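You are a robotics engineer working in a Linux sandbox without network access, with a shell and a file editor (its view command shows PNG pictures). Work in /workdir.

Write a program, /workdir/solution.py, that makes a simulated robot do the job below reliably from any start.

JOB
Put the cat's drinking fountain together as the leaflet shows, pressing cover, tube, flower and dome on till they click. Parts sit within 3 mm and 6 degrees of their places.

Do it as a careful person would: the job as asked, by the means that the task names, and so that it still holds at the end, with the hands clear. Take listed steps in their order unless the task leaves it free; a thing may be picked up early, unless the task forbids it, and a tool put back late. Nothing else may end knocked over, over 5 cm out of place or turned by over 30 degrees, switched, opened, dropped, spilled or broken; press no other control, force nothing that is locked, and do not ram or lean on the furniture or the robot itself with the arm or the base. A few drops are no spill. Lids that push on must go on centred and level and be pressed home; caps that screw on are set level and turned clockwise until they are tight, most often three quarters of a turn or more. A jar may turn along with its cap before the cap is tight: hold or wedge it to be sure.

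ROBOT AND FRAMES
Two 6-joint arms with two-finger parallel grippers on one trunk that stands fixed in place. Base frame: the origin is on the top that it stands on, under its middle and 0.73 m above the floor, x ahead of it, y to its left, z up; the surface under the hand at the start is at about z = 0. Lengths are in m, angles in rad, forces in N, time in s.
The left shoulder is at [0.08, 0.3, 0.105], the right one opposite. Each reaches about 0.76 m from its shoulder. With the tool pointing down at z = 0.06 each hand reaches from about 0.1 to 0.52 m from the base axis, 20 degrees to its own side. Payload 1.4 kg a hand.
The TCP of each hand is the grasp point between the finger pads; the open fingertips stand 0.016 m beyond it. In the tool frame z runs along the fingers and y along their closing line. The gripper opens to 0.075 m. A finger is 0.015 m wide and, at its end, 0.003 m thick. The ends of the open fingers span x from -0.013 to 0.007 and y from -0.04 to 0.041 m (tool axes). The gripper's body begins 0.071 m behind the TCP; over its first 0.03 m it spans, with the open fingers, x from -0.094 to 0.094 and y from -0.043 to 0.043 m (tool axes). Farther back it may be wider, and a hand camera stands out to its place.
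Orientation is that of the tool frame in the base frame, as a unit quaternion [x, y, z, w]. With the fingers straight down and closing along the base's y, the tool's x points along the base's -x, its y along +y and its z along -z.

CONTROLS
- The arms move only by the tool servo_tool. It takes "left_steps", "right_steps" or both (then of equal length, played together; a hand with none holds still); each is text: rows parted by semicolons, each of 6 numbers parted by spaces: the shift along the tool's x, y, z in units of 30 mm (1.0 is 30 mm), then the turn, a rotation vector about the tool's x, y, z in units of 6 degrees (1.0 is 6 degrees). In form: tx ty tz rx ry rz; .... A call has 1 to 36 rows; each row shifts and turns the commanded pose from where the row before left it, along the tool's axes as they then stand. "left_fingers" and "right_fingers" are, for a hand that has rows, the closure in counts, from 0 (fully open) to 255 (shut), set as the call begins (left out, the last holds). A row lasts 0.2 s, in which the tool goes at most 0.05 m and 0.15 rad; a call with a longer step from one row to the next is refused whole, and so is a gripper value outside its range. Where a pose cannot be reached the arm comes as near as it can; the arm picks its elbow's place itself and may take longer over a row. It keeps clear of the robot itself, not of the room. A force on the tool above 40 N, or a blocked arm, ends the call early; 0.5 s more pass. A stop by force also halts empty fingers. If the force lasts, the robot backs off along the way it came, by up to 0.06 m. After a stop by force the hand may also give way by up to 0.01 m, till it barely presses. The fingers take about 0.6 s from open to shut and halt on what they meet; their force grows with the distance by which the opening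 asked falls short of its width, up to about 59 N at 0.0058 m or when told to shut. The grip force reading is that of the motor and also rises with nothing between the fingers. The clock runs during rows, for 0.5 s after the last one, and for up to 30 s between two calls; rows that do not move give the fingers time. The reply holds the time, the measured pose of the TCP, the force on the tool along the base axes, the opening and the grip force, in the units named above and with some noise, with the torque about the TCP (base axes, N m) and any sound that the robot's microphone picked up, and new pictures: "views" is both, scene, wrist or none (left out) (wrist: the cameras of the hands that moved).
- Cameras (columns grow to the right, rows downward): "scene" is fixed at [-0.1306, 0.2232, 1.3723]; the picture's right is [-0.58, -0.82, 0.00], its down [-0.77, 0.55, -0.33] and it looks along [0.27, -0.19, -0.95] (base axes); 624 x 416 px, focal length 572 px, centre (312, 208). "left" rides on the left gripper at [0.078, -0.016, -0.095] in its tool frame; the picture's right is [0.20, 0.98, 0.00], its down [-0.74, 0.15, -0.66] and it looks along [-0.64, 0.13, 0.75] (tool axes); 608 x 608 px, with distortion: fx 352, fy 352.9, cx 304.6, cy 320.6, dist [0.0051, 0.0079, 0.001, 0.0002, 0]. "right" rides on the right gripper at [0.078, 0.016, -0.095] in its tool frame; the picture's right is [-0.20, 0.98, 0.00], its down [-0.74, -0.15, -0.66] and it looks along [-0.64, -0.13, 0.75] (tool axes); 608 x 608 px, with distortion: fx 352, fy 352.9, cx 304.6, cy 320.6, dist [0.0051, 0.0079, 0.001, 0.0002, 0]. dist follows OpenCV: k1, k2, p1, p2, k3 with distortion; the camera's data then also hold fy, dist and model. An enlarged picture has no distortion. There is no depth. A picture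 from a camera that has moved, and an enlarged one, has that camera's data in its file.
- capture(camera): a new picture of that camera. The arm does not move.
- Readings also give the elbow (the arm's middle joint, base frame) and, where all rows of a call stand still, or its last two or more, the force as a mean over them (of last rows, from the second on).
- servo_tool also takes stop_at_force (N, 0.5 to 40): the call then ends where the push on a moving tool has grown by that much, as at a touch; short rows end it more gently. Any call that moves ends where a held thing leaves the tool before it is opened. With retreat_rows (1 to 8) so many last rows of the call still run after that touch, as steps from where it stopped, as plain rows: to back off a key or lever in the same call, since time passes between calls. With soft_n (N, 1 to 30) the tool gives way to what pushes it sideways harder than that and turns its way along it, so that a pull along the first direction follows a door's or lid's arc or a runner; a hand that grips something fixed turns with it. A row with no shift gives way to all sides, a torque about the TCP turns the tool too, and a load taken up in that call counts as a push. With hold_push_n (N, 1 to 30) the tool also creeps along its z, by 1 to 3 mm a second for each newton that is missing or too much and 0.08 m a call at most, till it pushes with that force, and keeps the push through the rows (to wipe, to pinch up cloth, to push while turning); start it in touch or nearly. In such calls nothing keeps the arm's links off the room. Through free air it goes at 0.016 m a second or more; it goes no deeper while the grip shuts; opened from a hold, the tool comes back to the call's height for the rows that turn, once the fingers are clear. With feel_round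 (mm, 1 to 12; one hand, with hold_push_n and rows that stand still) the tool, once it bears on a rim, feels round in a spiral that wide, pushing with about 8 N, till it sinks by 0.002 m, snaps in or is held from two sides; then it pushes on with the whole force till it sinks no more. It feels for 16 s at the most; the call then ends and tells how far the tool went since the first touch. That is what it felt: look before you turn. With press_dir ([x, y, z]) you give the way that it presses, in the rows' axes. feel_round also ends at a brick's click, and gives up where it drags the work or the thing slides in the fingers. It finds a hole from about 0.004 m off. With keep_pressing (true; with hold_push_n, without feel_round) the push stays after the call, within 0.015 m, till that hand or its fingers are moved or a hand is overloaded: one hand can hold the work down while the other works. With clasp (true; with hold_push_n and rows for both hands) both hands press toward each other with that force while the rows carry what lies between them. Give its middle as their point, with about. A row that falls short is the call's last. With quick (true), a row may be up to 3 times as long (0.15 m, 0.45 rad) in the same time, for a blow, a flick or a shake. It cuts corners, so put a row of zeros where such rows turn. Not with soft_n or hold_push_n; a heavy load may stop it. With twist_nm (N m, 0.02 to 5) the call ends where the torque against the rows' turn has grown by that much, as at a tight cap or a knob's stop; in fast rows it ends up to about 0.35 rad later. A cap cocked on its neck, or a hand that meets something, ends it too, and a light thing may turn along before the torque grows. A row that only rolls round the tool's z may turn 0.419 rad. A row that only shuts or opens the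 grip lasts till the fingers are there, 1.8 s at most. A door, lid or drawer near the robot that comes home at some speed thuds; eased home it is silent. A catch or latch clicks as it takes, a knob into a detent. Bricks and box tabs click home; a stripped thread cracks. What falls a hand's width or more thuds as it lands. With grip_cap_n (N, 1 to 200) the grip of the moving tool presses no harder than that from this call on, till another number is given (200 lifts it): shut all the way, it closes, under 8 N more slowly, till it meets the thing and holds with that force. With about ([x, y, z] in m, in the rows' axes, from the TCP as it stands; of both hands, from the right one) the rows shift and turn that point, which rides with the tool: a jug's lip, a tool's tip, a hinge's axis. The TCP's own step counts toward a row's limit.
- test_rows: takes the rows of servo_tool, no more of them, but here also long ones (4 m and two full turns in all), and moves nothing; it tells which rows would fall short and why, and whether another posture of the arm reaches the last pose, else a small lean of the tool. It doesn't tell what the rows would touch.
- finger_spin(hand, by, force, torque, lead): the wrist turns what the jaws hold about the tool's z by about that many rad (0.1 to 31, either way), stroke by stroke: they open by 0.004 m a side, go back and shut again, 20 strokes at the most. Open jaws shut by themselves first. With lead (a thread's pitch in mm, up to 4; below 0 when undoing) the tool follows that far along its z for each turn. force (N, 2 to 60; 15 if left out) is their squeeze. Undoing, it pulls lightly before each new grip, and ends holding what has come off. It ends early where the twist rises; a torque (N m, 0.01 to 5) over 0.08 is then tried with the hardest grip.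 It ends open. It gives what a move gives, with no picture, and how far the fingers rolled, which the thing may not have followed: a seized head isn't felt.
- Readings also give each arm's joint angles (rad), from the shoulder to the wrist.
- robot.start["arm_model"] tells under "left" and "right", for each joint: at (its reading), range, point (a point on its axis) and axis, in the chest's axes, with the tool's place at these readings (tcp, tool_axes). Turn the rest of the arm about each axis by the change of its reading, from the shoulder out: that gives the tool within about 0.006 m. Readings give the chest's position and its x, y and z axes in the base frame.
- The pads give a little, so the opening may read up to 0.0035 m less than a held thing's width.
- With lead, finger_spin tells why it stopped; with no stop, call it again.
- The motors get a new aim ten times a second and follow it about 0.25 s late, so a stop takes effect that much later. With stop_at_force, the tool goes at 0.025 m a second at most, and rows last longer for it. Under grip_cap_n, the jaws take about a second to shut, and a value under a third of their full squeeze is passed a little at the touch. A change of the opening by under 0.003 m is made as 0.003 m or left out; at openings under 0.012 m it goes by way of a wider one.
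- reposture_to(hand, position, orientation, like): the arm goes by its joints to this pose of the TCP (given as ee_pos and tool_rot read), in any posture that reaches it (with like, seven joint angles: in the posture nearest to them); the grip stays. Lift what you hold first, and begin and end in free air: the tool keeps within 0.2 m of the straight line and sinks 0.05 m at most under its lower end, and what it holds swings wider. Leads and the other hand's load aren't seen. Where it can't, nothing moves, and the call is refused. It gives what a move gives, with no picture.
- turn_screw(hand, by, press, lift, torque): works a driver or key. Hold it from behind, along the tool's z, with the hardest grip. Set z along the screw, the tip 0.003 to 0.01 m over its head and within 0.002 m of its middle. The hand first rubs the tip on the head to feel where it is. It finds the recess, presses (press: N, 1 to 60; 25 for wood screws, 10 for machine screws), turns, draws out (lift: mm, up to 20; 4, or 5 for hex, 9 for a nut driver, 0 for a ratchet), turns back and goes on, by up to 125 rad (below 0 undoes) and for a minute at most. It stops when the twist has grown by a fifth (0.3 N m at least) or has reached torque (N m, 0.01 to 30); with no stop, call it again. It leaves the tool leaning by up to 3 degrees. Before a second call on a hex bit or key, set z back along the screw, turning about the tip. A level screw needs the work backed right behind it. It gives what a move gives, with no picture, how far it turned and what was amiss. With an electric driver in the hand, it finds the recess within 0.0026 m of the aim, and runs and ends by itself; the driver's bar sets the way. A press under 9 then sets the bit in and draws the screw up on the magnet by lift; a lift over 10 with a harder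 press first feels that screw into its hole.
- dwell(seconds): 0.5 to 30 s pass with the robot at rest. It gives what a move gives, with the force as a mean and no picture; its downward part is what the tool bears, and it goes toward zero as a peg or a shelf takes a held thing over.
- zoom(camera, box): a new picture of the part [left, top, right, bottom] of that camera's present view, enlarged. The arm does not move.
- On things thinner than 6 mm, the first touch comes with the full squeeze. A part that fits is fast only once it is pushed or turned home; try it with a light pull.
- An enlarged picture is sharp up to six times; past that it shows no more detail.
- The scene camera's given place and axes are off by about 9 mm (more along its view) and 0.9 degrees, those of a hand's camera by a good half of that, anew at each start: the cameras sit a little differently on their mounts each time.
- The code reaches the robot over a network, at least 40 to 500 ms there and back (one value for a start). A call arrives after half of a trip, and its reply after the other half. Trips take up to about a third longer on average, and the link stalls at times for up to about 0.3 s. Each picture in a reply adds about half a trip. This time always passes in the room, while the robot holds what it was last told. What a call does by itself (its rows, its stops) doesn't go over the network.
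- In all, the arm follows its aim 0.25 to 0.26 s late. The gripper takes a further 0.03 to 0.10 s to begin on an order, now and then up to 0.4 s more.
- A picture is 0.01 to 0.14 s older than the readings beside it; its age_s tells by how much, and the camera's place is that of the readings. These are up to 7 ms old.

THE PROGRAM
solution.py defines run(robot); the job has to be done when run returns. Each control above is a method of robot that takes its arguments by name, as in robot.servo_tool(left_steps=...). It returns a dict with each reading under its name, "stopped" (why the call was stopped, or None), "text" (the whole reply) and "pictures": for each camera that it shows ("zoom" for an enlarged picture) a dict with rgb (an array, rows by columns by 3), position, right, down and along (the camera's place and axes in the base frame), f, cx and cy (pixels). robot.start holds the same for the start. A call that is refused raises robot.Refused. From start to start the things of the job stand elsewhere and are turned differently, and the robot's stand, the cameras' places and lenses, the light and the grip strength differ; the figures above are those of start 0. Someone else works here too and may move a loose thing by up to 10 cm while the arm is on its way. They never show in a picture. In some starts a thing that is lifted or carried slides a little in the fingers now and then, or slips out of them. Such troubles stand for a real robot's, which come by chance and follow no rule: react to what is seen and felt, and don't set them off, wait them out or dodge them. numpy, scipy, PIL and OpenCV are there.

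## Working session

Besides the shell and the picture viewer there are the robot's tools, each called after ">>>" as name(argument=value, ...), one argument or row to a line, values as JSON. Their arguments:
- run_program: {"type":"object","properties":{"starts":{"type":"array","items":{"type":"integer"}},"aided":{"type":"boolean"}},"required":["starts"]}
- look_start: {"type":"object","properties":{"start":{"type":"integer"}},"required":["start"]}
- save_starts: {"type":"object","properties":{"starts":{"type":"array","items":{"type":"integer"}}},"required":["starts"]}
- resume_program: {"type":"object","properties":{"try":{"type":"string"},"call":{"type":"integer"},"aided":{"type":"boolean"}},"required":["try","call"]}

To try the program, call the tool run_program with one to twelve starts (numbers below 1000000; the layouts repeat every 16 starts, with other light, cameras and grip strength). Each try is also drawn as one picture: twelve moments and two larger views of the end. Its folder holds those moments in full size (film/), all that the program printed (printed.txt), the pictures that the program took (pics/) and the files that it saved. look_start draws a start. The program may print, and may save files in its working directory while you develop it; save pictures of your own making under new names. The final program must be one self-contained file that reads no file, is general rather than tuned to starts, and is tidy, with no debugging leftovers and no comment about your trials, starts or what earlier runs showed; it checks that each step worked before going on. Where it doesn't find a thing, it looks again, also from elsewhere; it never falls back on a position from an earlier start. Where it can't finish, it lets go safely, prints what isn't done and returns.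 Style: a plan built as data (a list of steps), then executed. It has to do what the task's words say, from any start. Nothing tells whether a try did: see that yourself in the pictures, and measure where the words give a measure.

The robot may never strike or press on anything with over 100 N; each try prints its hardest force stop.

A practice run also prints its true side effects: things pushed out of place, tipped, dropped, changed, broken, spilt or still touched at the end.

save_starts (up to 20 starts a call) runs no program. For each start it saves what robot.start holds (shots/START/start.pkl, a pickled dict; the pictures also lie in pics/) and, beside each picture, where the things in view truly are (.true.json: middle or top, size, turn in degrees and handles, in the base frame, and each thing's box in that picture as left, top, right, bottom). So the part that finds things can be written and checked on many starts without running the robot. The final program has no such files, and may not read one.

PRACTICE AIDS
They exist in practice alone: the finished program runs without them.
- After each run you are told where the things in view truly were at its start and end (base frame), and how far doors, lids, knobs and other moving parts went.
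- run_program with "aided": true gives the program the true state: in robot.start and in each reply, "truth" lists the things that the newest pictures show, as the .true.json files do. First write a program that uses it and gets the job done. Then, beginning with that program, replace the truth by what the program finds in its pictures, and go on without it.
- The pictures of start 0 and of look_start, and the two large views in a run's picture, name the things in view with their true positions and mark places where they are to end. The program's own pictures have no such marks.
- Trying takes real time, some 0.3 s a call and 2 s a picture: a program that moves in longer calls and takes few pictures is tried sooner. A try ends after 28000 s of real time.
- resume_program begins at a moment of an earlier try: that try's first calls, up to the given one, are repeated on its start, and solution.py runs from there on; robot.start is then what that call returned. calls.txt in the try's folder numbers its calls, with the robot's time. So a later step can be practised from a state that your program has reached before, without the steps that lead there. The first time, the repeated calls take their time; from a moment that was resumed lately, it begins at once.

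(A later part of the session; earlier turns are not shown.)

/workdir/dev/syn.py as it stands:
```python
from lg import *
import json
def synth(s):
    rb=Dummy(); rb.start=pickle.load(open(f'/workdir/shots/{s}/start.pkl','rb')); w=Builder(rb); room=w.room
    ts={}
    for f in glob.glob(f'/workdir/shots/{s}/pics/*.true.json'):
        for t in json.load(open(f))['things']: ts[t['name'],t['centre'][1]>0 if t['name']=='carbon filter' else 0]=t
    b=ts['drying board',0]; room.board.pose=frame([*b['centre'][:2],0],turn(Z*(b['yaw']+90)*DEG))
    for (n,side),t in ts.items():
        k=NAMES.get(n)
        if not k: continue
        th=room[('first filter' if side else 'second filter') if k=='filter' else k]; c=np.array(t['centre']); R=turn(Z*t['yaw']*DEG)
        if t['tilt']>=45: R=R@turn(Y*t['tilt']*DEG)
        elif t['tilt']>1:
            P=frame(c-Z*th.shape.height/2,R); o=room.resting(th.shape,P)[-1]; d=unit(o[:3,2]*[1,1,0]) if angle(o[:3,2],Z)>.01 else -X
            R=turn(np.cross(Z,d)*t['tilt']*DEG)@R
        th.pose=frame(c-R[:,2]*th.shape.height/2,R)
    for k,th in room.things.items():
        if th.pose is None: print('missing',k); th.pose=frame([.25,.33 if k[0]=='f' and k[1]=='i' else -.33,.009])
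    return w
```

```bash
cd /workdir && cat src/60_handle.py
```

```text
# ---------------------------------------------------------------- picking up and handing over

BACK = frame(-0.04 * Z)                 # from a grasp to where the hand waits before it
PITCH_CHANGES = (0, 3, -3, 6, -6, 10, -10, 15, -15, 22, -22, *range(30, 340, 15))


@dataclass(frozen=True)
class Hold:
    """A way to take a thing: across a width (mm) at a height on its axis (mm), best with the tool
    tipped by the pitch (degrees) from straight down that axis."""
    width: float
    height: float
    pitch: float
    squeeze: float = 25
    spins: tuple = tuple(range(0, 360, 15))
    offset: float = 0

    def opening(self, spare):
        return min((self.width + spare) * MM, FULL_GAP)

    @property
    def closing(self):
        """The gap to ask for and the limit of the squeeze; a soft thing is only just dented."""
        return (0, self.squeeze) if self.squeeze else (self.opening(-2.3), 200)


@lru_cache(None)
def grips(kind, hold):
    """The poses in the tool's axes in which a thing can be so held, and the drawback of each."""
    shape, found, drawbacks = SHAPES[kind], [], []
    place, blocks = np.array([hold.offset, 0, hold.height]) * MM, hand_blocks(round(hold.width + 1))
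    for change in PITCH_CHANGES:
        tipped = turn((180 - hold.pitch - change) * DEG * Y)
        for shallow in 0, 2:
            poses = [frame(PAD + shallow * MM * Z) @ inverse(frame(place, turn(spin * DEG * Z) @ tipped)) @ flip
                     for flip in shape.flips for spin in hold.spins]
            if distances(blocks, carry(poses[0], shape.skin), 0).min() > -0.5 * MM:
                found += poses
                drawbacks += [min(abs(change), 360 - change, 20) / 25 + 0.3 * shallow] * len(poses)
    return np.array(found), np.array(drawbacks)


def right_way_up(shape, grip):
    """The same grip, with the end of a two-ended thing that is nearer the hand as its top."""
    return min((grip @ flip for flip in shape.flips), key=lambda option: option[2, 2])


def footing(arm):
    """The pose, in the tool's axes, of the spot on which the load would be stood. If the load
    is held very steeply it is let go a little tipped, so that the hand stays off the board."""
    axis, origin = arm.grip[:3, 2], arm.grip[:3, 3]
    righting = turn(unit(np.cross(axis, -Z)) * max(angle(axis, -Z) - 33 * DEG, 0))
    depth = np.min((carry(arm.grip, arm.held.shape.corners) - origin) @ righting @ axis)
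    return frame(origin + depth * righting @ axis, righting @ arm.grip[:3, :3])


@dataclass
class Grasp:
    arm: Arm
    hold: Hold
    grip: np.ndarray
    opening: float
    posture: np.ndarray         # in which the arm waits before the thing
    merit: float


def ease(linkage, postures):
    """How far postures are from the joints' limits, from 0 (at one) to 1 (well away)."""
    room = np.minimum(postures - linkage.limits[:, 0], linkage.limits[:, 1] - postures)
    return np.clip(room / 0.25, 0, 1).min(-1)


def within_reach(arm, tools, *shifts):
    """For tool poses and each shift of them: the postures, and the least ease (0 if out of reach)."""
    if not len(tools):
        return np.zeros((0, 6)), np.zeros(0)
    postures, reached = arm.true.solve(tools)
    least = ease(arm.true, postures) * reached
    for shift in shifts:
        kept = np.flatnonzero(least)
        moved = tools[kept].copy()
        moved[:, :3, 3] += (np.zeros((len(tools), 3)) + shift)[kept]
        if len(kept):
            others, reached = arm.true.solve(moved, postures[kept])
            least[kept] = np.minimum(least[kept], ease(arm.true, others) * reached)
    return postures, least


class Handler(Scout):
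    """Takes things into the fingers, passes them on and stands them down."""

    def holder(self):
        return next((arm for arm in self.arms if arm.held), None)

    def grasps(self, thing, pose, hold):
        """The ways in which either arm can take a thing at that pose, the best first."""
        options, drawbacks = grips(thing.kind, hold)
        tools = pose @ np.linalg.inv(options)
        kept = tools[:, 2, 2] < -0.55
        tools, options, drawbacks, found = tools[kept], options[kept], drawbacks[kept], []
        for arm in self.arms:
            ahead = tools[:, :3, 3] - (tools @ BACK)[:, :3, 3]
            hovers, eases = within_reach(arm, tools @ BACK, ahead, ahead + 0.025 * Z)
            merits = eases - drawbacks - 0.3 * (1 + tools[:, 2, 2]) - arm.bad_luck(hovers)
            space = Space(self.room, arm, [thing], alone=True)
            for k in [k for k in np.argsort(-merits) if eases[k]][:250]:
                for spare in 16, 8:
                    clear = space.for_hand(tools[k], hold.opening(spare)).min()
                    if clear > 0.7 * MM:
                        merit = merits[k] + min(clear / (6 * MM), 1) + spare / 32
                        found.append(Grasp(arm, hold, options[k], hold.opening(spare), hovers[k], merit))
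                    if clear > 5 * MM or clear < -8 * MM:
                        break
        return sorted(found, key=lambda grasp: -grasp.merit)

    def take(self, thing, grasp):
        """Closes the fingers on a thing, after a last look at it from close by."""
        arm, shape, giver = grasp.arm, thing.shape, grasp.arm.other
        handed = giver.held is thing
        pose = giver.tool @ giver.grip if handed else thing.pose
        arm.failures.append(grasp.posture)
        arm.set_fingers(grasp.opening)
        tool = pose @ inverse(grasp.grip)
        self.travel(arm, grasp.posture, [tool @ frame(0.002 * Z), shifted(tool, 0.025 * Z * (not handed))])
        arm.settle(tool @ BACK, 3 * MM)
        view = arm.look(surround(shape, pose, 8 * MM))
        view.blockers = [body for body in view.blockers if body[0] is not shape]
        doubt = doubt_of(2.2 * MM, min(3 * DEG, 1 * MM / shape.radius), spin_doubt(shape) / 4,
                         pose[:3, :3], Z * shape.height / 2)
        fit = locate([view], shape, pose, doubt, self.room.solids(thing))
        NOTE("take", thing, fit, [view], between(pose, fit.pose))
        if fit.support < 0.4:
            raise Mishap(f"the {thing.kind} is no longer where it was")
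        tool = fit.pose @ inverse(grasp.grip)
        arm.settle(tool @ frame(-0.016 * Z))
        arm.reach(tool)
        NOTE("reached", between(arm.tool, tool))
        if np.linalg.norm(between(arm.tool, tool)[:3]) < 4.5 * MM:
            arm.set_fingers(*grasp.hold.closing)
        NOTE("gap", arm.gap)
        if abs(arm.gap / MM - grasp.hold.width + 0.5) > 2.6:
            arm.set_fingers(grasp.opening)
            arm.glide(tool @ BACK)
            raise Mishap(f"the fingers did not close on the {thing.kind}")
        arm.failures.pop()
        arm.held, arm.hold, arm.grip = thing, grasp.hold, right_way_up(shape, grasp.grip)
        thing.pose = None
        if handed:
            giver.held = None
            giver.set_fingers(giver.hold.opening(14))
            with suppress(NoWay):
                giver.glide(giver.tool @ BACK)
        else:
            arm.rise(0.022)
        arm.measure_grip()

    def meetings(self, giver, hold, suits):
        """Postures in which the giver can offer its load, each with the other hand's grasp."""
        taker, thing, random = giver.other, giver.held, np.random.default_rng(0)
        blocks, skin = hand_blocks(round(hold.opening(12) / MM)), hand_skin(round(giver.gap / MM))
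        options, drawbacks = grips(thing.kind, hold)
        clear = np.array([distances(blocks, carry(grip @ inverse(giver.grip), skin), 5 * MM).min()
                          if suits(taker, grip) else 0 for grip in options])
        options, drawbacks = options[clear > 1.5 * MM], (drawbacks - clear / (5 * MM))[clear > 1.5 * MM]
        if not len(options):
            return
        postures = random.uniform(*(giver.told.limits.T + [[0.15], [-0.15]]), (300000, 6))
        poses = giver.true.pose(postures) @ giver.grip
        kept = np.flatnonzero(np.all(np.abs(poses[:, :3, 3] - [0.27, 0, 0.21]) < [0.08, 0.1, 0.06], 1))
        offers, picks = random.choice(kept, 12000), random.integers(len(options), size=12000)
        tools = poses[offers] @ np.linalg.inv(options)[picks]
        kept = tools[:, :3, 2] @ unit(np.array([0.5, -taker.side, -0.8])) > 0.5
        postures, picks, tools = postures[offers[kept]], picks[kept], tools[kept]
        hovers, eases = within_reach(taker, tools @ BACK, (tools - tools @ BACK)[:, :3, 3])
        merits = (eases + ease(giver.true, postures) - drawbacks[picks] - taker.bad_luck(hovers)
                  - 0.5 * (tools[:, 2, 2] + giver.true.pose(postures)[:, 2, 2]))
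        spaces = [Space(self.room, arm, alone=True) for arm in (giver, taker)]
        for k in [k for k in np.argsort(-merits) if eases[k]][:150]:
            apart = np.linalg.norm(giver.bones(postures[k])[:, None] - taker.bones(hovers[k]), axis=2).min()
            clear = min(*spaces[0].for_posture(postures[k]), *spaces[1].for_posture(hovers[k]))
            if apart > 2 * ARM_RADIUS + 0.05 and clear > 0.02:
                yield postures[k], Grasp(taker, hold, options[picks[k]], hold.opening(12), hovers[k], merits[k])

    def hand_over(self, giver, hold, suits):
        """Passes the load to the other hand, in a grip that suits; tells whether there was a way."""
        for posture, grasp in islice(self.meetings(giver, hold, suits), 0, 40, 4):
            NOTE("meeting", posture.round(2).tolist(), grasp.posture.round(2).tolist(), grasp.merit)
            with suppress(NoWay):
                self.park(grasp.arm)
                self.travel(giver, posture)
                giver.measure_grip()
                self.take(giver.held, grasp)
                return True
        return False

    def free_spots(self, arm):
        """Poses in which the arm can stand its load upright on the board, the handiest first."""
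        shape, space = arm.held.shape, Space(self.room, arm, alone=True)
        places = np.mgrid[0.18:0.48:0.02, -0.34:0.35:0.02, BOARD_TOP:1].reshape(3, -1).T
        places = places[np.argsort(np.linalg.norm(places - [0.3, 0.17 * arm.side, 0], axis=1))]
        places = places[space.tree.query(places + Z * 0.01)[0] > min(shape.radius, 0.04) + 0.015]
        for place in places[:120]:
            poses = np.array([frame(place, turn(spin * DEG * Z)) for spin in range(0, 360, 20)])
            tools = poses @ inverse(footing(arm))
            postures, eases = within_reach(arm, frame(0.03 * Z) @ tools, -0.03 * Z)
            for k in np.argsort(0.2 * np.abs(postures[:, 5]) - eases)[:9]:
                corners = carry(poses[k], shape.corners)
                if (eases[k] > 0.3 and np.all(self.room.floor(corners) > 0)
                        and space.tree.query(corners)[0].min() > 0.015
                        and space.for_hand(tools[k], arm.hold.opening(10)).min() > 0.7 * MM
                        and space.for_posture(postures[k]).min() > 0.012):
                    yield poses[k], postures[k]
                    if shape.fold in (0, 6):
                        break

    def stand_down(self, arm, pose, posture):
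        """Stands the load on a free spot."""
        self.travel(arm, posture, [pose @ inverse(footing(arm))])
        arm.measure_grip()
        tool = pose @ inverse(footing(arm))
        arm.settle(shifted(tool, 0.015 * Z), 2 * MM)
        arm.reach(shifted(tool, -0.5 * MM * Z))
        self.release(arm, pose)

    def release(self, arm, pose):
        """Lets go of the load, which stands at that pose, and lifts the hand clear."""
        arm.let_go().pose = pose
        arm.set_fingers(arm.hold.opening(8))
        arm.rise(0.02)

    def put_away(self, arm):
        """Stands the load down wherever it can."""
        for spot in islice(self.free_spots(arm), 12):
            with suppress(NoWay):
                return self.stand_down(arm, *spot)
        raise Mishap(f"there is no place for the {arm.held.kind}")
```

```bash
cd /workdir && cat src/70_build.py; cat dev/rec.py dev/x4.py dev/x6.py
```

```text
# ---------------------------------------------------------------- putting parts in place

@dataclass(frozen=True)
class Step:
    """One step of the leaflet. Heights are in mm."""
    part: str
    seat: str               # the thing that the part is lined up with
    height: float           # of the part above its seat, when it is home
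    hover: float            # the height above home at which it is lined up
    mouth: float            # the height above home at which it first meets a close fit
    hold: Hold              # how the part is held to put it in place
    spares: tuple = ()      # how it is picked up if it does not stand upright
    click: bool = False     # whether it has to be pressed home
    drop: float = 0         # how far above home it is let go
    guide: str = ""         # what it is lined up with instead, if it hides the seat altogether
    wide: bool = False      # whether it hides both from the camera of the hand that holds it
    elevation: float = 45   # from which the other hand's camera watches (degrees)


class Builder(Handler):
    """Lines parts up over their seats, and sets or presses them down."""

    def homes(self, step):
        """The poses in which a step's part is in its place."""
        seat = self.room[step.seat]
        place = carry(seat.pose, Z * step.height * MM)
        if step.part.endswith("filter"):
            sides = [frame(place, seat.pose[:3, :3] @ turn(spin * Z)) @ frame((FILTER_OFFSET + 0.8) * MM * X)
                     for spin in (0, np.pi)]
            taken = [thing.pose for thing in self.room.standing() if thing.kind == "filter" and thing.fitted]
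            return [side for side in sides if all(side[:3, 0] @ other[:3, 0] < 0 for other in taken)]
        spins = (80, 90, 100, 260, 270, 280) if step.part == "dish" else range(0, 360, 10)
        return [frame(place, turn(spin * DEG * Z)) for spin in spins]

    def placing(self, arm, step, grip, space):
        """The best home pose for a part so held (None if out of reach), and the hand's room there."""
        homes = self.homes(step)
        tools = np.array([shifted(home, Z * step.drop * MM) @ inverse(grip) for home in homes])
        postures, eases = within_reach(arm, tools, Z * (step.hover - step.drop + 4) * MM)
        merits = eases - 0.3 * np.abs(postures[:, 5])
        options = [(-np.inf, None, -np.inf, 0)]
        for k in [k for k in np.argsort(-merits)[:8] if eases[k]]:
            clear = space.for_hand(tools[k], step.hold.opening(6)).min()
            options.append((merits[k] + min(clear / (3 * MM), 1), homes[k], clear, eases[k]))
        return max(options, key=lambda option: option[0])[1:]

    def judge(self, step):
        """A test of whether a part in some grip of some arm can be put in place."""
        part, verdicts = self.room[step.part], {}
        spaces = {arm: Space(self.room, arm, [part], alone=True) for arm in self.arms}

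        def suits(arm, grip, planned=True):
            grip = right_way_up(part.shape, grip)
            key = arm, tuple((grip if part.shape.fold in (1, 2) else grip[:, 2:]).round(3).flat)
            if key not in verdicts and angle(grip[:3, 2], -Z) < 35 * DEG:
                verdicts[key] = self.placing(arm, step, grip, spaces[arm])[1:]
            clear, at_ease = verdicts.get(key, (-1, 0))
            return clear > 0.5 * MM and at_ease > 0.35 if planned else clear > -2 * MM
        return suits

    def final_grasp(self, step, pose, suits):
        """The best grasp, if there is one, in which a part at that pose can go straight to its place."""
        grasps = self.grasps(self.room[step.part], pose, step.hold)
        return next((grasp for grasp in grasps if suits(grasp.arm, grasp.grip)), None)

    def first_grasp(self, step, suits):
        """The best grasp of a part where it lies, even if the grip has to be changed afterwards."""
        part = self.room[step.part]
        final = self.final_grasp(step, part.pose, suits)
        if final and final.merit > 1:
            return final
        options = [(final.merit + 0.7, final)] if final else []
        for hold in step.hold, *step.spares:
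            handicap = 0.6 if step.spares and hold is step.hold else 0
            options += [(grasp.merit - handicap, grasp) for grasp in self.grasps(part, part.pose, hold)[:1]]
        if not options:
            raise Mishap(f"the {step.part} cannot be reached")
        return max(options, key=lambda option: option[0])[1]

    def pick_up(self, step, suits):
        """Picks a part up with the best grasp that the arms have a way to."""
        for _ in range(25):
            with suppress(NoWay):
                return self.take(self.room[step.part], self.first_grasp(step, suits))
        raise Mishap(f"there is no way to the {step.part}")

    def change_grip(self, arm, step, suits):
        """Stands the load down where it can be taken better, or passes it to the other hand."""
        def upright_in(_, grip):
            return angle(grip[:3, 2], -Z) < 35 * DEG

        if angle(arm.grip[:3, 2], -Z) < 55 * DEG:
            for pose, posture in islice(self.free_spots(arm), 60):
                final = self.final_grasp(step, pose, suits)
                if final and final.merit > 1.3:
                    with suppress(NoWay):
                        return self.stand_down(arm, pose, posture)
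        wishes = [(step.hold, suits), (step.hold, upright_in)]
        wishes += [(hold, lambda *_: True) for hold in (*step.spares, step.hold)]
        if not any(self.hand_over(arm, *wish) for wish in wishes):
            raise Mishap(f"there is no way to get a better grip on the {step.part}")

    def fetch(self, step):
        """Gets a step's part into a hand, in a grip that lets it be put in place; gives the arm."""
        part, suits = self.room[step.part], self.judge(step)
        for _ in range(6):
            arm = self.holder()
            if arm is None:
                self.seek(part)
                self.pick_up(step, suits)
            elif arm.hold is step.hold and suits(arm, arm.grip, planned=False):
                return arm
            else:
                self.change_grip(arm, step, suits)
        raise Mishap(f"the {step.part} cannot be taken in a grip that suits")

    def glance(self, arm, step, guide, thing, pose):
        """Where a picture shows a thing near a pose, counted from where it shows the guide."""
        seat = self.room[step.seat]
        points = np.vstack([surround(thing.shape, pose, 5 * MM), surround(guide.shape, guide.pose, 5 * MM)])
        if seat is self.room.basin:
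            points = points[np.linalg.norm(points - pose[:3, 3], axis=1) < 0.045]
        view, others = arm.look(points), self.room.solids(guide, thing)
        view.blockers = [body for body in view.blockers if body[0] is not thing.shape]
        doubt = doubt_of(2.5 * MM, 0.5 * DEG, spin_doubt(guide.shape) / 8, guide.pose[:3, :3],
                         Z * guide.shape.height)
        base = locate([view], guide.shape, guide.pose, doubt, others + [(thing.shape, pose)])
        doubt = doubt_of((1 if arm.held is thing else 2.5) * MM, 1.5 * DEG, spin_doubt(thing.shape) / 4,
                         pose[:3, :3])
        fit = locate([view], thing.shape, pose, doubt, others + [(guide.shape, base.pose)])
        mouth = carry(seat.pose, Z * (step.height + step.mouth) * MM)
        seen = carry(base.pose @ inverse(guide.pose), mouth)
        counted = frame(mouth, turn(between(base.pose, guide.pose)[5] * Z)) @ shifted(fit.pose, -seen)
        SHOT("compare", view, [(thing.shape, fit.pose), (guide.shape, base.pose)], others, round(fit.support, 2), fit.count, round(base.support, 2), base.count, mouth - seen, between(pose, counted))
        if min(fit.support, base.support) < 0.4 or min(fit.count, base.count) < 25:
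            return None
        effect = np.c_[np.eye(3), np.cross(np.eye(3), mouth - guide.pose[:3, 3]).T]
        line = (pose[:3, 3] - view.eye) * 0.008
        doubt = fit.doubt + doubt_of(0.15 * MM, 0.4 * DEG, 0.4 * DEG)
        doubt[:3, :3] += effect @ base.doubt @ effect.T + np.outer(line, line)
        return Fit(counted, fit.support, fit.count, doubt)

    def glances(self, step, guide, thing):
        """Fits of a standing thing to the guide: first from where the cameras are, then
        from new sides."""
        eyes, targets = [], [(thing.shape, thing.pose)]
        arms = sorted(self.arms, key=lambda arm: np.linalg.norm(arm.tool[:3, 3] - thing.middle))
        for arm, move in (arms[0], False), (arms[1], False), (arms[0], True), (arms[0], True):
            if move:
                self.vantage(arm, targets, 50, eyes, 0.17 + thing.shape.radius)
            camera = arm.camera(arm.tool)
            if camera.share_seen(*targets[0], []) > 0.3 and np.linalg.norm(camera.eye - thing.middle) < 0.32:
                eyes.append(camera.eye)
                yield from filter(None, [self.glance(arm, step, guide, thing, thing.pose)])

    def refer(self, step):
        """Measures how a seat stands to the step's guide, before the part comes to hide it."""
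        seat = self.room[step.seat]
        fits = list(islice(self.glances(step, self.room[step.guide], seat), 2))
        pose, _ = fuse(seat.pose, doubt_of([1.5 * MM, 1.5 * MM, 3 * MM], 0.7 * DEG), fits)
        NOTE("refer", len(fits), between(seat.pose, pose))
        seat.pose = shifted(seat.pose, (pose - seat.pose)[:3, 3] * [1, 1, 0])

    def install(self, arm, step):
        """Takes the held part to its place, sets or presses it down and lets go."""
        home = self.placing(arm, step, arm.grip, Space(self.room, arm, alone=True))[0]
        if home is None:
            raise NoWay(f"the {step.part} cannot be brought to its place")
        fitting = Fitting(self, arm, step, home)
        fitting.arrive()
        try:
            fitting.enter()
            fitting.put_down()
        except Mishap:
            if not (step.click and arm.clicked and arm.held):
                fitting.withdraw()
                raise
        arm.held.fitted = True
        self.release(arm, fitting.home)

    def check(self, step):
        """Makes sure that a part that has been let go sits in its place."""
        part, fits = self.room[step.part], []
        pose = part.pose
        for fit in self.glances(step, self.room[step.seat], part):
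            fits.append(fit)
            pose, _ = fuse(part.pose, doubt_of(5 * MM, 5 * DEG, 5 * DEG), fits)
            miss = between(part.pose, pose)
            NOTE("check", miss)
            if np.linalg.norm(miss[:3]) < 2.4 * MM and np.linalg.norm(miss[3:5]) < 3.5 * DEG:
                part.pose = nudged(part.pose, miss * np.eye(6)[5])
                return
        part.pose, part.fitted = pose, False
        raise Mishap(f"the {step.part} does not sit in its place")

    def attempt(self, step, number):
        """One try at a step. After a mishap the fountain may have moved, or the grip be a bad one."""
        part, holder = self.room[step.part], self.holder()
        if holder and number % 3 == 0:
            self.put_away(holder)
        if number:
            with suppress(Mishap):
                self.follow_fountain()
        if not part.fitted:
            if step.guide and not self.holder():
                self.refer(step)
            self.install(self.fetch(step), step)
        if not step.click:
            self.check(step)

    def build(self, step):
        """Does one step, trying again after a mishap; tells whether it was done."""
        for arm in self.arms:
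            arm.failures = []
        for number in range(ATTEMPTS):
            try:
                self.attempt(step, number)
                return True
            except Mishap as mishap:
                print(f"{step.part}: {mishap}")
        return False

    def finish(self):
        """Stands down whatever is still held, and takes both hands clear."""
        for _ in range(3):
            with suppress(Mishap):
                if self.holder():
                    self.put_away(self.holder())
        for arm in self.arms * 2:
            with suppress(Mishap):
                self.park(arm)


class Fitting:
    """Brings a held part exactly over its home, and down into it. Heights count from home, in mm."""

    def __init__(self, builder, arm, step, home):
        self.builder, self.arm, self.step, self.home = builder, arm, step, home
        self.part, self.guide = arm.held, builder.room[step.guide or step.seat]
        self.grip = arm.grip        # takes up the arm's own error as well, as the seat shows it
        self.doubt = doubt_of(3 * MM, 0.7 * DEG, 1 * DEG)
        arm.clicked = False

    @property
    def pose(self):
        return self.arm.tool @ self.grip

    @property
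    def height(self):
        return (self.pose - self.home)[2, 3] / MM

    def tool_at(self, height):
        return shifted(self.home, Z * height * MM) @ inverse(self.grip)

    def arrive(self):
        """Takes the part above its place, and the other hand's camera to where it sees both."""
        arm, step = self.arm, self.step
        over = arm.true.solve(self.tool_at(step.hover + 3))[0][0]
        self.builder.travel(arm, over, [self.tool_at(step.drop)])
        arm.measure_grip()
        self.grip = arm.grip
        arm.settle(self.tool_at(step.hover), 2 * MM)
        eyes, seen = [] if step.wide else [arm.camera(arm.tool).eye], []
        for _ in range(1 + step.wide):
            self.watch(eyes)
            eyes.append(arm.other.camera(arm.other.tool).eye)
            seen.append(self.measure())
        if not any(seen):
            raise Mishap(f"the {step.part} and its seat cannot be seen")

    def watch(self, eyes):
        """Takes the other hand to where it sees part and guide, and is not in the way down."""
        arm, targets = self.arm, [(self.part.shape, self.pose), (self.guide.shape, self.guide.pose)]
        down = arm.true.solve(self.tool_at(self.step.drop - 10), arm.posture)[0][0]
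        for _ in range(4):
            self.builder.vantage(arm.other, targets, self.step.elevation, eyes, 0.22)
            if arm.obstacle([*(arm.posture + 1.5 * SHAKE[:2, None]), arm.posture, down]) is None:
                return
            arm.other.failures.append(arm.other.posture)

    def measure(self):
        """Looks how the part stands to its seat; tells whether that could be seen."""
        arm, step = self.arm, self.step
        fits = [self.builder.glance(viewer, step, self.guide, self.part, arm.tool @ arm.grip)
                for viewer in ([arm.other] if step.wide else [arm.other, arm])]
        if not all(fits):
            self.mind_slide()
        fits = list(filter(None, fits))
        pose, doubt = fuse(self.pose, self.doubt, fits)
        NOTE("measure", between(self.pose, pose), "to home", between(self.home, pose))
        self.grip, self.doubt = inverse(arm.tool) @ pose, doubt + doubt_of(0.5 * MM, 0.2 * DEG, 0.2 * DEG)
        if self.part.shape.fold != 1:
            self.home = frame(self.home[:3, 3], swing(pose[:3, 2], Z) @ pose[:3, :3])
        return bool(fits)

    def mind_slide(self):
        """Looks whether the part has slid in the fingers, and allows for that."""
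        arm, before = self.arm, self.arm.grip
        arm.measure_grip()
        slide = between(before, arm.grip)
        if np.linalg.norm(slide[:3]) > 2.5 * MM or angle(before[:3, 2], arm.grip[:3, 2]) > 3.5 * DEG:
            self.grip = self.grip @ inverse(before) @ arm.grip
            self.doubt = self.doubt + doubt_of(2 * MM, 1 * DEG, 1 * DEG)
        else:
            arm.grip = before

    def hover(self, height, mouth):
        """Holds the part at a height from which the shoulder alone would swing it to the mouth."""
        arm = self.arm

        def goal():
            posture = arm.true.solve(self.tool_at(mouth), arm.posture)[0][0]
            return arm.true.pose(posture - arm.tip_down((height - mouth) * MM))

        for _ in range(4):
            arm.settle(goal(), 0.7 * MM, self.grip)
            self.measure()
            miss = between(self.pose, goal() @ self.grip)
            NOTE("miss", miss)
            if np.linalg.norm(miss[:2]) < 0.75 * MM and np.linalg.norm(miss[3:]) < 1.2 * DEG:
                return

    def enter(self):
        """Lowers the part into the mouth of its seat. Only the shoulder moves for that, as the
        other joints would slip sideways; if the part lands on the rim it is lined up anew."""
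        arm, step = self.arm, self.step
        for _ in range(6):
            self.hover(step.hover, step.mouth)
            swing_down = arm.tip_down(max(self.height - step.mouth + 3, 1) * MM)
            arm.urge(arm.command + swing_down + 0.022 * np.sign(swing_down))
            NOTE("entered", between(self.home, self.pose), arm.force.tolist())
            self.measure()
            if arm.clicked or self.height < max(step.mouth - 2.2, 2):
                return
        raise Mishap(f"the {step.part} does not go onto its seat")

    def put_down(self):
        """Takes the part the rest of the way down, and presses ever harder if it has to click."""
        arm, step, point = self.arm, self.step, self.home[:3, 3]
        if self.height > step.drop + 3:
            arm.glide(self.tool_at(step.drop))
        if step.click:
            with suppress(NoWay):
                self.builder.park(arm.other)
            arm.set_fingers(0, FIRM)
            for force in PUSHES:
                if not arm.clicked:
                    arm.bear(self.tool_at(0), point, force)
                    NOTE("push", force, arm.clicked, between(self.home, self.pose), arm.force.tolist())
            if not arm.clicked:
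                raise Mishap(f"the {step.part} does not click")
        if not step.drop:
            arm.bear(self.tool_at(0), point, 4)
        NOTE("set", between(self.home, self.pose), arm.force.tolist())

    def withdraw(self):
        """Lifts the hand straight off the fountain."""
        self.arm.rise(max(self.step.hover + 3 - self.height, 0) * MM)


def SHOT(*a):
    pass


ATTEMPTS = 7
FIRM = 50                           # N of squeeze on a part that is pressed home
PUSHES = range(8, 39, 5)            # N
FILTER_TAB = Hold(4, 13, 15, 25, (90, 270), 8)

PLAN = [
    Step("pump", "basin", 8.5, 12, 6, Hold(42, 15, 9)),
    Step("impeller", "pump", 11.4, 23, 14.6, Hold(17.5, 20.5, 12, 15, tuple(range(0, 360, 60))),
         (Hold(10.3, 5.5, 180, 15),), drop=6),
    Step("cover", "pump", 26, 14, 3, Hold(33, 8, 12), (Hold(10, 20, 0),), click=True),
    Step("foam ring", "cover", -20.4, 48, 20.4, Hold(58, 10, 11, 0)),
    Step("tube", "cover", 14, 15, 10, Hold(16, 40, 14), (Hold(16, 16, 90), Hold(16, 16, 270)), click=True),
    Step("dish", "tube", 1.5, 62, 56.5, Hold(38, 18, 18), wide=True, elevation=20),
    Step("first filter", "dish", 3.5, 27, 10.5, FILTER_TAB),
    Step("second filter", "dish", 3.5, 27, 10.5, FILTER_TAB),
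    Step("plate", "tube", 20.8, 43, 30.2, Hold(34, 17.5, 18), guide="basin", wide=True, elevation=35),
    Step("flower", "tube", 50, 14, 8, Hold(24, 18.5, 18), (Hold(24, 3.5, 180),), click=True, guide="plate"),
    Step("dome", "flower", 18, 14, 8, Hold(32, 7, 18), click=True),
]


def run(robot):
    builder, todo = Builder(robot), list(PLAN)
    try:
        builder.survey()
        while todo and builder.build(todo[0]):
            todo.pop(0)
    except Mishap as mishap:
        print(mishap)
    builder.finish()
    print("Not done: " + ", ".join(step.part for step in todo) if todo else "The fountain is put together.")


import pickle as _pickle, time as _time, os as _os
np.set_printoptions(precision=1,suppress=True,linewidth=170)
_U=np.array([MM,MM,MM,DEG,DEG,DEG])
_NAMES={'fountain basin':'basin','cordless pump':'pump','impeller':'impeller','impeller cover':'cover','foam ring':'foam ring','riser tube':'tube','filter dish':'dish','carbon filter':'filter','drinking plate':'plate','flower spout':'flower','flower dome':'dome'}
import resource as _res, traceback as _tb
cv2.setNumThreads(1)
class Rec:
    def __init__(s,robot):
        s.robot=robot; s.start=robot.start; s.Refused=robot.Refused; s.file=open('log.pks','wb'); s.last=robot.start; s.truth={}; s.n=0; s.t=0; globals()['REC']=s; s.t0=_time.time(); s.put('start',{},robot.start)
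    def put(s,name,kw,r):
        r=dict(r)
        if r.get('pictures'): r['pictures']={k:{**p,'rgb':cv2.imencode('.jpg',np.asarray(p['rgb'],np.uint8),[cv2.IMWRITE_JPEG_QUALITY,93,cv2.IMWRITE_JPEG_SAMPLING_FACTOR,cv2.IMWRITE_JPEG_SAMPLING_FACTOR_444])[1]} for k,p in r['pictures'].items()}
        _pickle.dump((s.n,name,kw,r),s.file); s.file.flush()
    def __getattr__(s,name):
        if name.startswith('__'): raise AttributeError(name)
        def call(**kw):
            r=getattr(s.robot,name)(**kw); s.n+=1; s.put(name,kw,r); s.t=r.get('time',s.t); s.last=r if 'left_ee_pos' in r else getattr(s,'last',0)
            for t in r.get('truth') or []: s.truth[t['name'],t['centre'][1]>0 if t['name']=='carbon filter' else 0]=t
            if r.get('stopped') or r.get('heard'): NOTE('  !!',r.get('stopped'),r.get('heard'))
            return r
        return call
    def save(s): pass
import builtins as _bi
_OUT=[]
def print(*a,**k):
    if not _OUT: _OUT.append(open('notes.txt','w') if 'REC' in globals() else None)
    _bi.print(*a,**{**k,'file':_OUT[0],'flush':True})
def _draw(v,items,others=()):
    a=np.clip(v.rgb*(150/max(40,np.percentile(v.rgb,85))),0,255).astype(np.uint8)
    for k,(sh,T) in enumerate(items):
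        pts,tan=v.visible_edges(sh,T,[it for j,it in enumerate(items) if j!=k]+list(others))
        if not len(pts): continue
        o,d,_,_=edge_terms(v,pts,tan,T)
        for u,dd in zip(v.project(carry(T,pts)),d): cv2.circle(a,tuple((u*16).astype(int)),20,(0,255,0) if dd<1.2 else (255,0,0),-1,cv2.LINE_AA,4)
    return a
_N=[0]
def _shot(tag,v,items,others=()):
    _N[0]+=1; cv2.imwrite('d%03d_%s.jpg'%(_N[0],tag.replace(' ','_')),_draw(v,items,others)[...,::-1]); return _N[0]
def _true(thing,pose):
    ts=[t for t in REC.truth.values() if _NAMES.get(t['name'])==thing.kind]
    if not ts: return ''
    m=carry(pose,Z*thing.shape.height/2); t=min(ts,key=lambda t:np.linalg.norm(m-t['centre']))
    return 'err%s tilt %.1f/%d'%((m-t['centre'])/MM,angle(pose[:3,2],Z)/DEG,t['tilt'])
def NOTE(tag,*a):
    out=[]
    if len(a)>2 and isinstance(a[0],Thing):
        thing,fit,views=a[:3]; a=a[3:]; out+=[thing.kind]
        if fit: out+=['sup %.2f n%d'%(fit.support,fit.count),_true(thing,fit.pose),'pic',*[_shot(tag+'_'+thing.kind,v,[(thing.shape,fit.pose)]) for v in views]]
    for x in a:
        if isinstance(x,np.ndarray) and x.shape==(6,): x=x/_U
        elif isinstance(x,np.ndarray) and x.shape==(3,): x=x/MM
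        elif isinstance(x,float): x=round(x,4)
        out.append(x)
    print('#%d t%.0f'%(REC.n,REC.t),tag,*out,flush=True)
def checkpoint(w,name):
    st=dict(n=REC.n,truth=REC.truth,things={k:(t.pose,t.fitted) for k,t in w.room.things.items()},board=w.room.board.pose,start=REC.start,
        arms=[dict(true=vars(a.true),held=[k for k,t in w.room.things.items() if t is a.held],hold=a.hold and vars(a.hold),**{k:getattr(a,k) for k in ('mount_error','finger_mount','grip','aim','reading','posture','gap')}) for a in w.arms])
    _pickle.dump(st,open('cp_%s.pkl'%name.replace(' ','_'),'wb'))
    print('CHECKPOINT',name,'call',REC.n)
def restore(cls,robot,path):
    st=_pickle.load(open(path,'rb')); robot.start=st['start']; robot.n=st['n']; robot.truth=st['truth']; w=cls(robot); w.room.board.pose=st['board']
    for k,(p,f) in st['things'].items(): w.room[k].pose=p; w.room[k].fitted=f
    for a,d in zip(w.arms,st['arms']):
        d=dict(d); a.true=Linkage.__new__(Linkage); vars(a.true).update(d.pop('true')); h=d.pop('held'); a.held=w.room[h[0]] if h else None; h=d.pop('hold'); a.hold=next((x for st_ in PLAN for x in (st_.hold,*st_.spares) if vars(x)==h),None); vars(a).update(d)
    return w
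def SHOT(tag,v,items,others,s1,n1,s2,n2,*a): NOTE(tag,v.arm.name[0],'pic',_shot(tag,v,items,others),'%.2f/%d %.2f/%d'%(s1,n1,s2,n2),*a)
def state(a,tag=''): r=REC.last; NOTE('  state',tag,'aim-read',between(a.reading,a.aim),'F',np.array(r.get(a.name+'_mean force',r[a.name+'_contact_force'])).tolist(),'gap',a.gap,r['stopped'],[l for l in r['text'].split('\n') if not l.startswith(('left_','right_','chest','time')) and 'joints allow' not in l and l.strip()])
def tr(kind): print('   truth',[(t['centre'],t['tilt']) for t in REC.truth.values() if _NAMES.get(t['name'])==kind])
def resume(robot,path,n=None):
    now=robot.start; robot=Rec(robot); w=restore(Builder,robot,'/workdir/runs/'+path+'.pkl')
    if n:
        robot.n=n
        for a in w.arms: a.read(now); a.aim=a.reading
    return robot,w
def tryit(f,*a):
    for k in range(3):
        try: return f(*a)
        except Mishap as e: NOTE('MISHAP',str(e))
    raise Exception('gave up')
def snap(a,pts,tag='snap'): v=a.look(pts); print('pic',_shot(tag,v,[])); return v

def usage(): return 'real %.0f cpu %.0f rss %.0f'%(_time.time()-REC.t0,_time.process_time(),_res.getrusage(0).ru_maxrss/1e3)
def go(w,first,last=99):
    for step in PLAN[first:last]:
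        ok=w.build(step); NOTE('STEP',step.part,ok,usage()); tr(w.room[step.part].kind); checkpoint(w,step.part)
        if not ok: break
    w.finish(); _bi.print('ENDED',step.part,ok,usage())
def full(robot,last=99):
    robot=Rec(robot); w=Builder(robot)
    try:
        w.survey(); NOTE('STEP survey',usage())
        for t in w.room.things.values(): print('  ',t.kind,'missing' if t.pose is None else _true(t,t.pose))
        checkpoint(w,'survey'); go(w,0,last)
    except Exception: print(_tb.format_exc()); raise
def run(robot): full(robot)
import dataclasses as _dc
def run(robot):
    global ATTEMPTS
    ATTEMPTS=3
    robot=Rec(robot); w=Builder(robot); T=lambda n: robot.truth[n,0]
    _send=Arm.send
    def send(self,*a,**k):
        if _time.time()-REC.t0>3600: raise SystemExit
        return _send(self,*a,**k)
    Arm.send=send
    try:
        w.survey(); NOTE('STEP survey',usage())
        for t in w.room.things.values(): print('  ',t.kind,'missing' if t.pose is None else _true(t,t.pose))
        checkpoint(w,'survey')
        c=T('riser tube')['centre']; flipped=any(abs(c[0]-x)+abs(c[1]-y)<.004 for x,y in [(.129,.225),(.304,.111),(.151,-.102)])
        print('want flipped',flipped)
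        _cg=Builder.change_grip; known=[]
        def change_grip(self,arm,step,suits):
            if step.part=='tube' and not known:
                known.append(1); sh=arm.held.shape
                arm.rise(.03); P=arm.tool@arm.grip
                for sg in 1,-1:
                    try: arm.glide(nudged(arm.tool,np.r_[0,0,0,unit(np.cross(P[:3,2],Z))*.15*sg])); break
                    except NoWay: pass
                arm.measure_grip(); mine=angle((arm.tool@arm.grip)[:3,2],Z)/DEG; tt=T('riser tube')['tilt']
                same=(mine-90)*(tt-90)>0; print('mine',mine,'true',tt)
                if same==flipped: arm.grip=arm.grip@sh.flips[1]
                sh.flips=sh.flips[:1]; grips.cache_clear()
            return _cg(self,arm,step,suits)
        Builder.change_grip=change_grip
        _pd=Fitting.put_down
        def put_down(self):
            if self.step.part in('flower','dome'):
                snap(self.arm.other,surround(self.part.shape,self.pose,.012),'before'); print('   before push',[(n,T(n)['centre'],T(n)['yaw'],T(n)['tilt']) for n in ('riser tube','flower spout','flower dome')])
            try: _pd(self)
            except Mishap as e:
                if self.step.part not in('flower','dome') or self.arm.clicked: raise
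                print('NOCLICK',self.step.part,e); self.arm.bear(self.tool_at(0),self.home[:3,3],4)
        Fitting.put_down=put_down
        _in=Builder.install; seen=[]
        def install(self,arm,step):
            if step.part=='dome' and not seen:
                seen.append(1)
                for q,g in islice(self.meetings(arm,Hold(32,2,180),lambda *_:True),0,24,3):
                    try:
                        self.park(arm.other); self.travel(arm,q); self.travel(arm.other,g.posture)
                        snap(arm.other,surround(arm.held.shape,arm.tool@arm.grip,.006),'under'); self.park(arm.other); break
                    except NoWay: pass
            return _in(self,arm,step)
        if flipped: Builder.install=install
        S={s.part:s for s in PLAN}; S['flower']=_dc.replace(S['flower'],guide='')
        for name in ('pump','impeller' if T('impeller')['tilt']>90 else 'cover','cover','foam ring' if T('impeller')['tilt']<90 and not flipped else 'tube','tube','flower','dome'):
            if w.room[name].fitted: continue
            ok=w.build(S[name]); NOTE('STEP',name,ok,usage()); tr(w.room[name].kind); checkpoint(w,name)
            if not ok and name not in('foam ring','impeller'): break
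            if not ok: w.finish()
        w.finish()
    except SystemExit: print('TIME UP')
    except Exception: print(_tb.format_exc())
    _bi.print('ENDED',usage())
```

```bash
cd /workdir && cat dev/lg.py dev/t54.py dev/mock.py; ls runs | tail -15; cat build.sh; nproc; free -g
```

```text
from geo import *
import glob,sys,os
np.set_printoptions(precision=2,suppress=True,linewidth=170)
U=np.array([MM,MM,MM,DEG,DEG,DEG])
exec(open('/workdir/dev/rec.py').read())
class Dummy: pass
def load(run,cp=None):
    """worker, and list of (call, view maker, truth) for all pictures of a run"""
    d=glob.glob(f'/workdir/runs/{run}')[0]; log=pickle.load(open(d+'/log.pkl','rb'))
    cp=glob.glob(f'/workdir/runs/{cp}')[0] if cp else d+'/cp_survey.pkl'
    w=restore(Builder,Dummy(),cp); n0=pickle.load(open(cp,'rb'))['n'] if not cp.startswith(d) else 0
    for a in w.arms: a.held=None
    out={}; tr=dict(pickle.load(open(cp,'rb'))['truth']); last=None
    for i,(name,kw,r) in enumerate(log):
        for t in r.get('truth') or []: tr[t['name'],t['centre'][1]>0 if t['name']=='carbon filter' else 0]=t
        if 'left_ee_pos' in r and name!='start': last=r
        if name in('zoom','capture') and last is not None:
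            def mk(r=r,kw=kw,last=last):
                for a in w.arms: a.read(last)
                a=w.arms[kw['camera']=='right']; return a.view_of(list(r['pictures'].values())[0])
            out[i+n0]=(mk,dict(tr))
    return w,out
def tru(tr,kind): return [t for t in tr.values() if NAMES.get(t['name'])==kind][0]

def records(d):
    with open(d+'/log.pks','rb') as f:
        while True:
            try: yield pickle.load(f)
            except Exception: return
def unpack(p): return {**p,'rgb':cv2.imdecode(p['rgb'],1)}
def load2(run,cp='survey'):
    d=glob.glob(f'/workdir/runs/{run}')[0]; w=restore(Builder,Dummy(),(glob.glob(f'/workdir/runs/{cp}.pkl') or [d+f'/cp_{cp}.pkl'])[0])
    out={}; tr={}; last=None; R={}
    for n,name,kw,r in records(d):
        for t in r.get('truth') or []: tr[t['name'],t['centre'][1]>0 if t['name']=='carbon filter' else 0]=t
        if 'left_ee_pos' in r: last=r
        R[n]=(name,kw,r)
        if name in('zoom','capture'):
            def mk(r=r,kw=kw,last=last):
                for a in w.arms: a.read(last)
                a=w.arms[kw['camera']=='right']; return a.view_of(unpack(list(r['pictures'].values())[0]))
            out[n]=(mk,dict(tr))
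    return w,out,R
from lg import *
import re
class Oval(Shape):
    def __init__(s,base,k):
        vars(s).update(vars(base)); s.k=np.array(k); s.base=base
    def edges(s,eye):
        p,t=s.base.edges(eye/s.k); return p*s.k,unit(t*s.k)
    def hides(s,p,eye): return s.base.hides(p/s.k,eye/s.k)
ims=[]
for st in (99,101,96,98,104):
    d=f'/workdir/runs/038_start{st}'; w,V,R=load2(f'038_start{st}')
    L=[l for l in open(d+'/notes.txt') if 'grip foam' in l and float(l.split('sup ')[1][:4])>.5]
    n=int(L[1].split()[0][1:]); v=V[n][0](); a=v.arm; tool=a.tool
    g=frame(PAD)@inverse(frame([0,0,.010],turn((180-11)*DEG*Y)))
    doubt=doubt_along(tool[:3,:3],np.array([4,1,4])*MM,np.array([1.5,8,1.5])*DEG)
    res=[]
    for sx,sy,sz in [(1,1,1),(1,.97,1),(1.015,.97,1),(1.03,.97,1),(1.02,.98,1),(1.01,.99,1),(1,.985,1),(1.04,.96,1),(1.015,.97,1.02),(1.01,.98,1.01)]:
        sh=Oval(SHAPES['foam ring'],(sx,sy,sz)); f=locate([v],sh,tool@g,doubt); res.append((round(f.support,2),sx,sy,sz,((inverse(tool)@f.pose)[:3,3]/MM).round(1).tolist()))
    print(st,n,'gap',a.gap); [print('   ',r) for r in sorted(res,reverse=True)[:4]+res[:1]]
"""kinematic stand-in for the robot: python mock.py LAYOUTS.. (env FIRST, LAST, V, SEED)"""
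import pickle,glob,json,sys,os,time,traceback
exec(open('/workdir/dev/lib.py').read())
np.set_printoptions(precision=1,suppress=True,linewidth=170)
NAMES={'fountain basin':'basin','cordless pump':'pump','impeller':'impeller','impeller cover':'cover','foam ring':'foam ring','riser tube':'tube','filter dish':'dish','carbon filter':'filter','drinking plate':'plate','flower spout':'flower','flower dome':'dome'}
class Dummy: pass
src=open('/workdir/dev/syn.py').read().split('\n',1)[1]; exec(src)
V=int(os.environ.get('V',0)); cv2.setNumThreads(1)
def NOTE(tag,*a):
    if V: print('   #%d t%.0f'%(M.n,M.t),tag,*[(x/[MM,MM,MM,DEG,DEG,DEG] if x.shape==(6,) else x/MM) if isinstance(x,np.ndarray) else x.kind if isinstance(x,Thing) else '' if isinstance(x,(Fit,list)) else x for x in a])
class Mock:
    class Refused(Exception): pass
    def __init__(s,w,seed):
        s.w=w; s.start=w.arms[0].robot.start; s.n=0; s.t=0; s.rng=np.random.default_rng(seed); s.worst=(1,'')
        s.true={t:t.pose.copy() for t in w.room.things.values()}; s.q={a:a.posture.copy() for a in w.arms}; s.cmd={a:a.reading.copy() for a in w.arms}
        s.gap={a:.075 for a in w.arms}; s.has={a:None for a in w.arms}; s.done=set(); s.step=None; s.flip=False
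        for a in w.arms: a.robot=s
    def tool(s,a): return a.told.pose(s.q[a])
    def walk(s,a,text,cmd,q):
        for k,row in enumerate(text.split(';')):
            v=np.array(row.split(),float); cmd=cmd@frame(v[:3]*.03,turn(v[3:]*6*DEG))
            n,ok=a.told.solve(cmd,q); n=n[0]
            ok=np.all((n>a.told.limits[:,0])&(n<a.told.limits[:,1])) and np.linalg.norm(between(a.told.pose(n),cmd))<2e-3
            if not ok: cmd=a.told.pose(q)
            else: q=n
            yield k,cmd,q,ok
    def test_rows(s,**kw):
        s.n+=1
        for a in s.w.arms:
            if a.name+'_steps' in kw:
                assert kw[a.name+'_steps'].count(';')<36
                for k,cmd,q,ok in s.walk(a,kw[a.name+'_steps'],s.cmd[a],s.q[a]):
                    if not ok: return dict(text='would fall short: row %d'%(k+1))
        return dict(text='every row is in reach')
    def servo_tool(s,**kw):
        s.n+=1; r=dict(stopped=None,text='',heard=None)
        for a in s.w.arms:
            if a.name+'_steps' not in kw: continue
            assert kw[a.name+'_steps'].count(';')<36
            if a.name+'_fingers' in kw:
                g=.075*(1-kw[a.name+'_fingers']/255)
                if g>s.gap[a]+.002 and s.has[a]:
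                    t=s.has[a][0]; s.has[a]=None
                    if not s.has[a.other]: s.drop(t)
                elif not s.has[a] and g<s.gap[a]:
                    t,gr=s.want; P=s.true[t]
                    if min(np.linalg.norm((s.tool(a)@gr.grip-P@f)[:3,3]) for f in t.shape.flips)<.008 and s.gap[a]>gr.hold.width*MM:
                        s.has[a]=(t,inverse(s.tool(a))@P); g=max(g,gr.hold.width*MM-(.003 if g else .0005))
                if not s.has[a] or g>0: s.gap[a]=g
            for k,cmd,q,ok in s.walk(a,kw[a.name+'_steps'],s.cmd[a],s.q[a]):
                s.t+=.2; s.cmd[a],s.q[a]=cmd,q
                if not ok: r['text']='out of reach'
                if s.has[a] and not s.has[a.other]:
                    t,G=s.has[a]; P=s.tool(a)@G; low=min((P@f for f in t.shape.flips),key=lambda p:p[2,3]); fl=s.rest(t,low)
                    if fl is not None and low[2,3]<fl:
                        if False and t not in s.done and s.near(t,low) and not(t.kind=='flower' and os.environ.get('H1') and s.true[s.w.room['tube']][2,2]<0): r['heard']='snap'; s.done.add(t)
                        H=frame(s.hp if s.near(t,low) else [*low[:2,3],fl],swing(low[:3,2],Z)@low[:3,:3]) if fl-low[2,3]>.003 and s.near(t,low) else shifted(low,Z*(fl-low[2,3]))
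                        s.q[a]=a.told.solve(H@inverse(low)@s.tool(a),q)[0][0]
                    s.true[t]=s.tool(a)@G
                    if s.rng.random()<float(os.environ.get('SLIP',0)) and t not in s.done:
                        s.has[a]=None; s.gap[a]=0 if a.hold.squeeze else s.gap[a]; s.drop(t); r['stopped']='the held thing left the tool'; s.cmd[a]=s.tool(a); print('   SLIP',t.kind,s.true[t][:3,3]/MM); break
                s.clash(a)
        s.t+=.8
        for a in s.w.arms:
            T=s.tool(a); qq=np.zeros(7); qq[a.joints]=s.q[a]
            r.update({a.name+'_ee_pos':T[:3,3],a.name+'_tool_rot':Rotation.from_matrix(T[:3,:3]).as_quat(),a.name+'_joint angles':qq,a.name+'_finger_gap':s.gap[a],a.name+'_contact_force':np.zeros(3)})
        return r
    def clash(s,a):
        T=s.tool(a); mine=s.has[a] and s.has[a][0]
        for t,P in s.true.items():
            if t is mine or np.linalg.norm(P[:3,3]-T[:3,3])>.25: continue
            d=distances(hand_blocks(round(s.gap[a]/MM)),carry(inverse(T)@P,t.shape.skin[::5]),.005).min()
            if d<s.worst[0]: s.worst=(round(d,4),t.kind,s.n)
    def near(s,t,P):
        if t is not s.w.room[s.step.part]: return False
        for h in s.homes:
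            if np.linalg.norm((h-P)[:2,3])<.012: s.hp=h[:3,3]; return True
    def rest(s,t,P): return s.hp[2] if s.near(t,P) else None
    def drop(s,t):
        P=s.true[t]; f=min(t.shape.flips,key=lambda f:(P@f)[2,3]); low=P@f
        if s.near(t,low) and low[2,3]-s.hp[2]<.012: s.true[t]=frame(s.hp,swing(low[:3,2],Z)@low[:3,:3])@f; return
        lean=min(LOOKS[t.kind].leans,key=lambda l:abs(l*DEG-angle(P[:3,2],Z))); d=unit(P[:3,2]*[1,1,0]+1e-6*X)
        P=frame(P[:3,3],swing(P[:3,2],d*np.sin(lean*DEG)+Z*np.cos(lean*DEG))@P[:3,:3]); pts=carry(P,t.shape.skin)
        s.true[t]=shifted(P,Z*np.max(s.w.room.floor(pts)-pts[:,2]))
def look(self,points=None):
    M.n+=1; M.pics+=1; M.t+=.5; c=self.camera(self.tool); c.arm=self; return c
def locate(views,shape,prior,doubt,others=(),keep=4):
    c=[P@f for t,P in M.true.items() if t.shape is shape for f in shape.flips]
    P=min(c,key=lambda P:np.linalg.norm((P-prior)[:3,2:]*[.02,1]))
    if shape.fold!=1: P=frame(P[:3,3],swing(prior[:3,2],P[:3,2])@prior[:3,:3])
    n=len(views[0].visible_edges(shape,P,others)[0]); st=between(prior,P)
    if n<12 or np.linalg.norm(st[:3])>4*np.sqrt(np.trace(doubt[:3,:3])) : return Fit(prior,.1,n,doubt)
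    return Fit(nudged(P,M.rng.standard_normal(6)*[1e-4,1e-4,1e-4,.001,.001,.001]),.7,n,doubt_of(.3*MM,.3*DEG,.3*DEG))
def examine(self,thing,guess,views,shift=6*MM,tilt=0,most=3): return locate(views,thing.shape,guess,doubt_of(shift,.1))
def suspects(self,thing,top,views): thing.pose=None; return [Fit(M.true[thing],.7,100,None)]
_take=Handler.take
def take(self,thing,grasp): M.want=(thing,grasp); return _take(self,thing,grasp)
def bear(self,tool,point,force):
    self.urge(self.true.solve(tool,self.posture)[0][0]); t=self.held
    if force>17 and t not in M.done and not(t.kind=='flower' and os.environ.get('H1') and M.true[M.w.room['tube']][2,2]<0): self.clicked=True; M.done.add(t)
Handler.take=take; Arm.bear=bear
Arm.look=look; Room.examine=examine; Room.suspects=suspects; TopView.__init__=lambda *a:None
for s_ in map(int,sys.argv[1:]):
    w=synth(s_); M=Mock(w,int(os.environ.get('SEED',0))); M.pics=0; t0=time.process_time(); out=[]
    try:
        for a in w.arms: w.park(a)
        for i,step in enumerate(PLAN[:int(os.environ.get('LAST',99))]):
            M.step=step; th=w.room[step.part]; t1=M.t; M.homes=w.homes(step)
            if i<int(os.environ.get('FIRST',0)):
                th.pose=M.true[th]=w.homes(step)[0]; th.fitted=True; M.done.add(th); continue
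            ok=w.build(step); out.append('%s %.0f'%(step.part[:4],M.t-t1)+('' if ok else ' FAIL')); M.done.add(th)
            if not ok: break
        w.finish()
    except Exception: traceback.print_exc()
    print(s_,*out,'| t%.0f n%d pics%d cpu%.0f'%(M.t,M.n,M.pics,time.process_time()-t0),M.worst,flush=True)
035_start96
035_start98
035_start99
036_start101
037_start101
038_start101
038_start102
038_start103
038_start104
038_start107
038_start108
038_start96
038_start97
038_start98
038_start99
#!/bin/bash
# build.sh [extra files...] : concatenates src into dev/lib.py and solution.py
cd /workdir; cat src/*.py > dev/lib.py; cat src/*.py "$@" > solution.py
2
               total        used        free      shared  buff/cache   available
Mem:               3           0           3           0           0           3
Swap:              0           0           0
```

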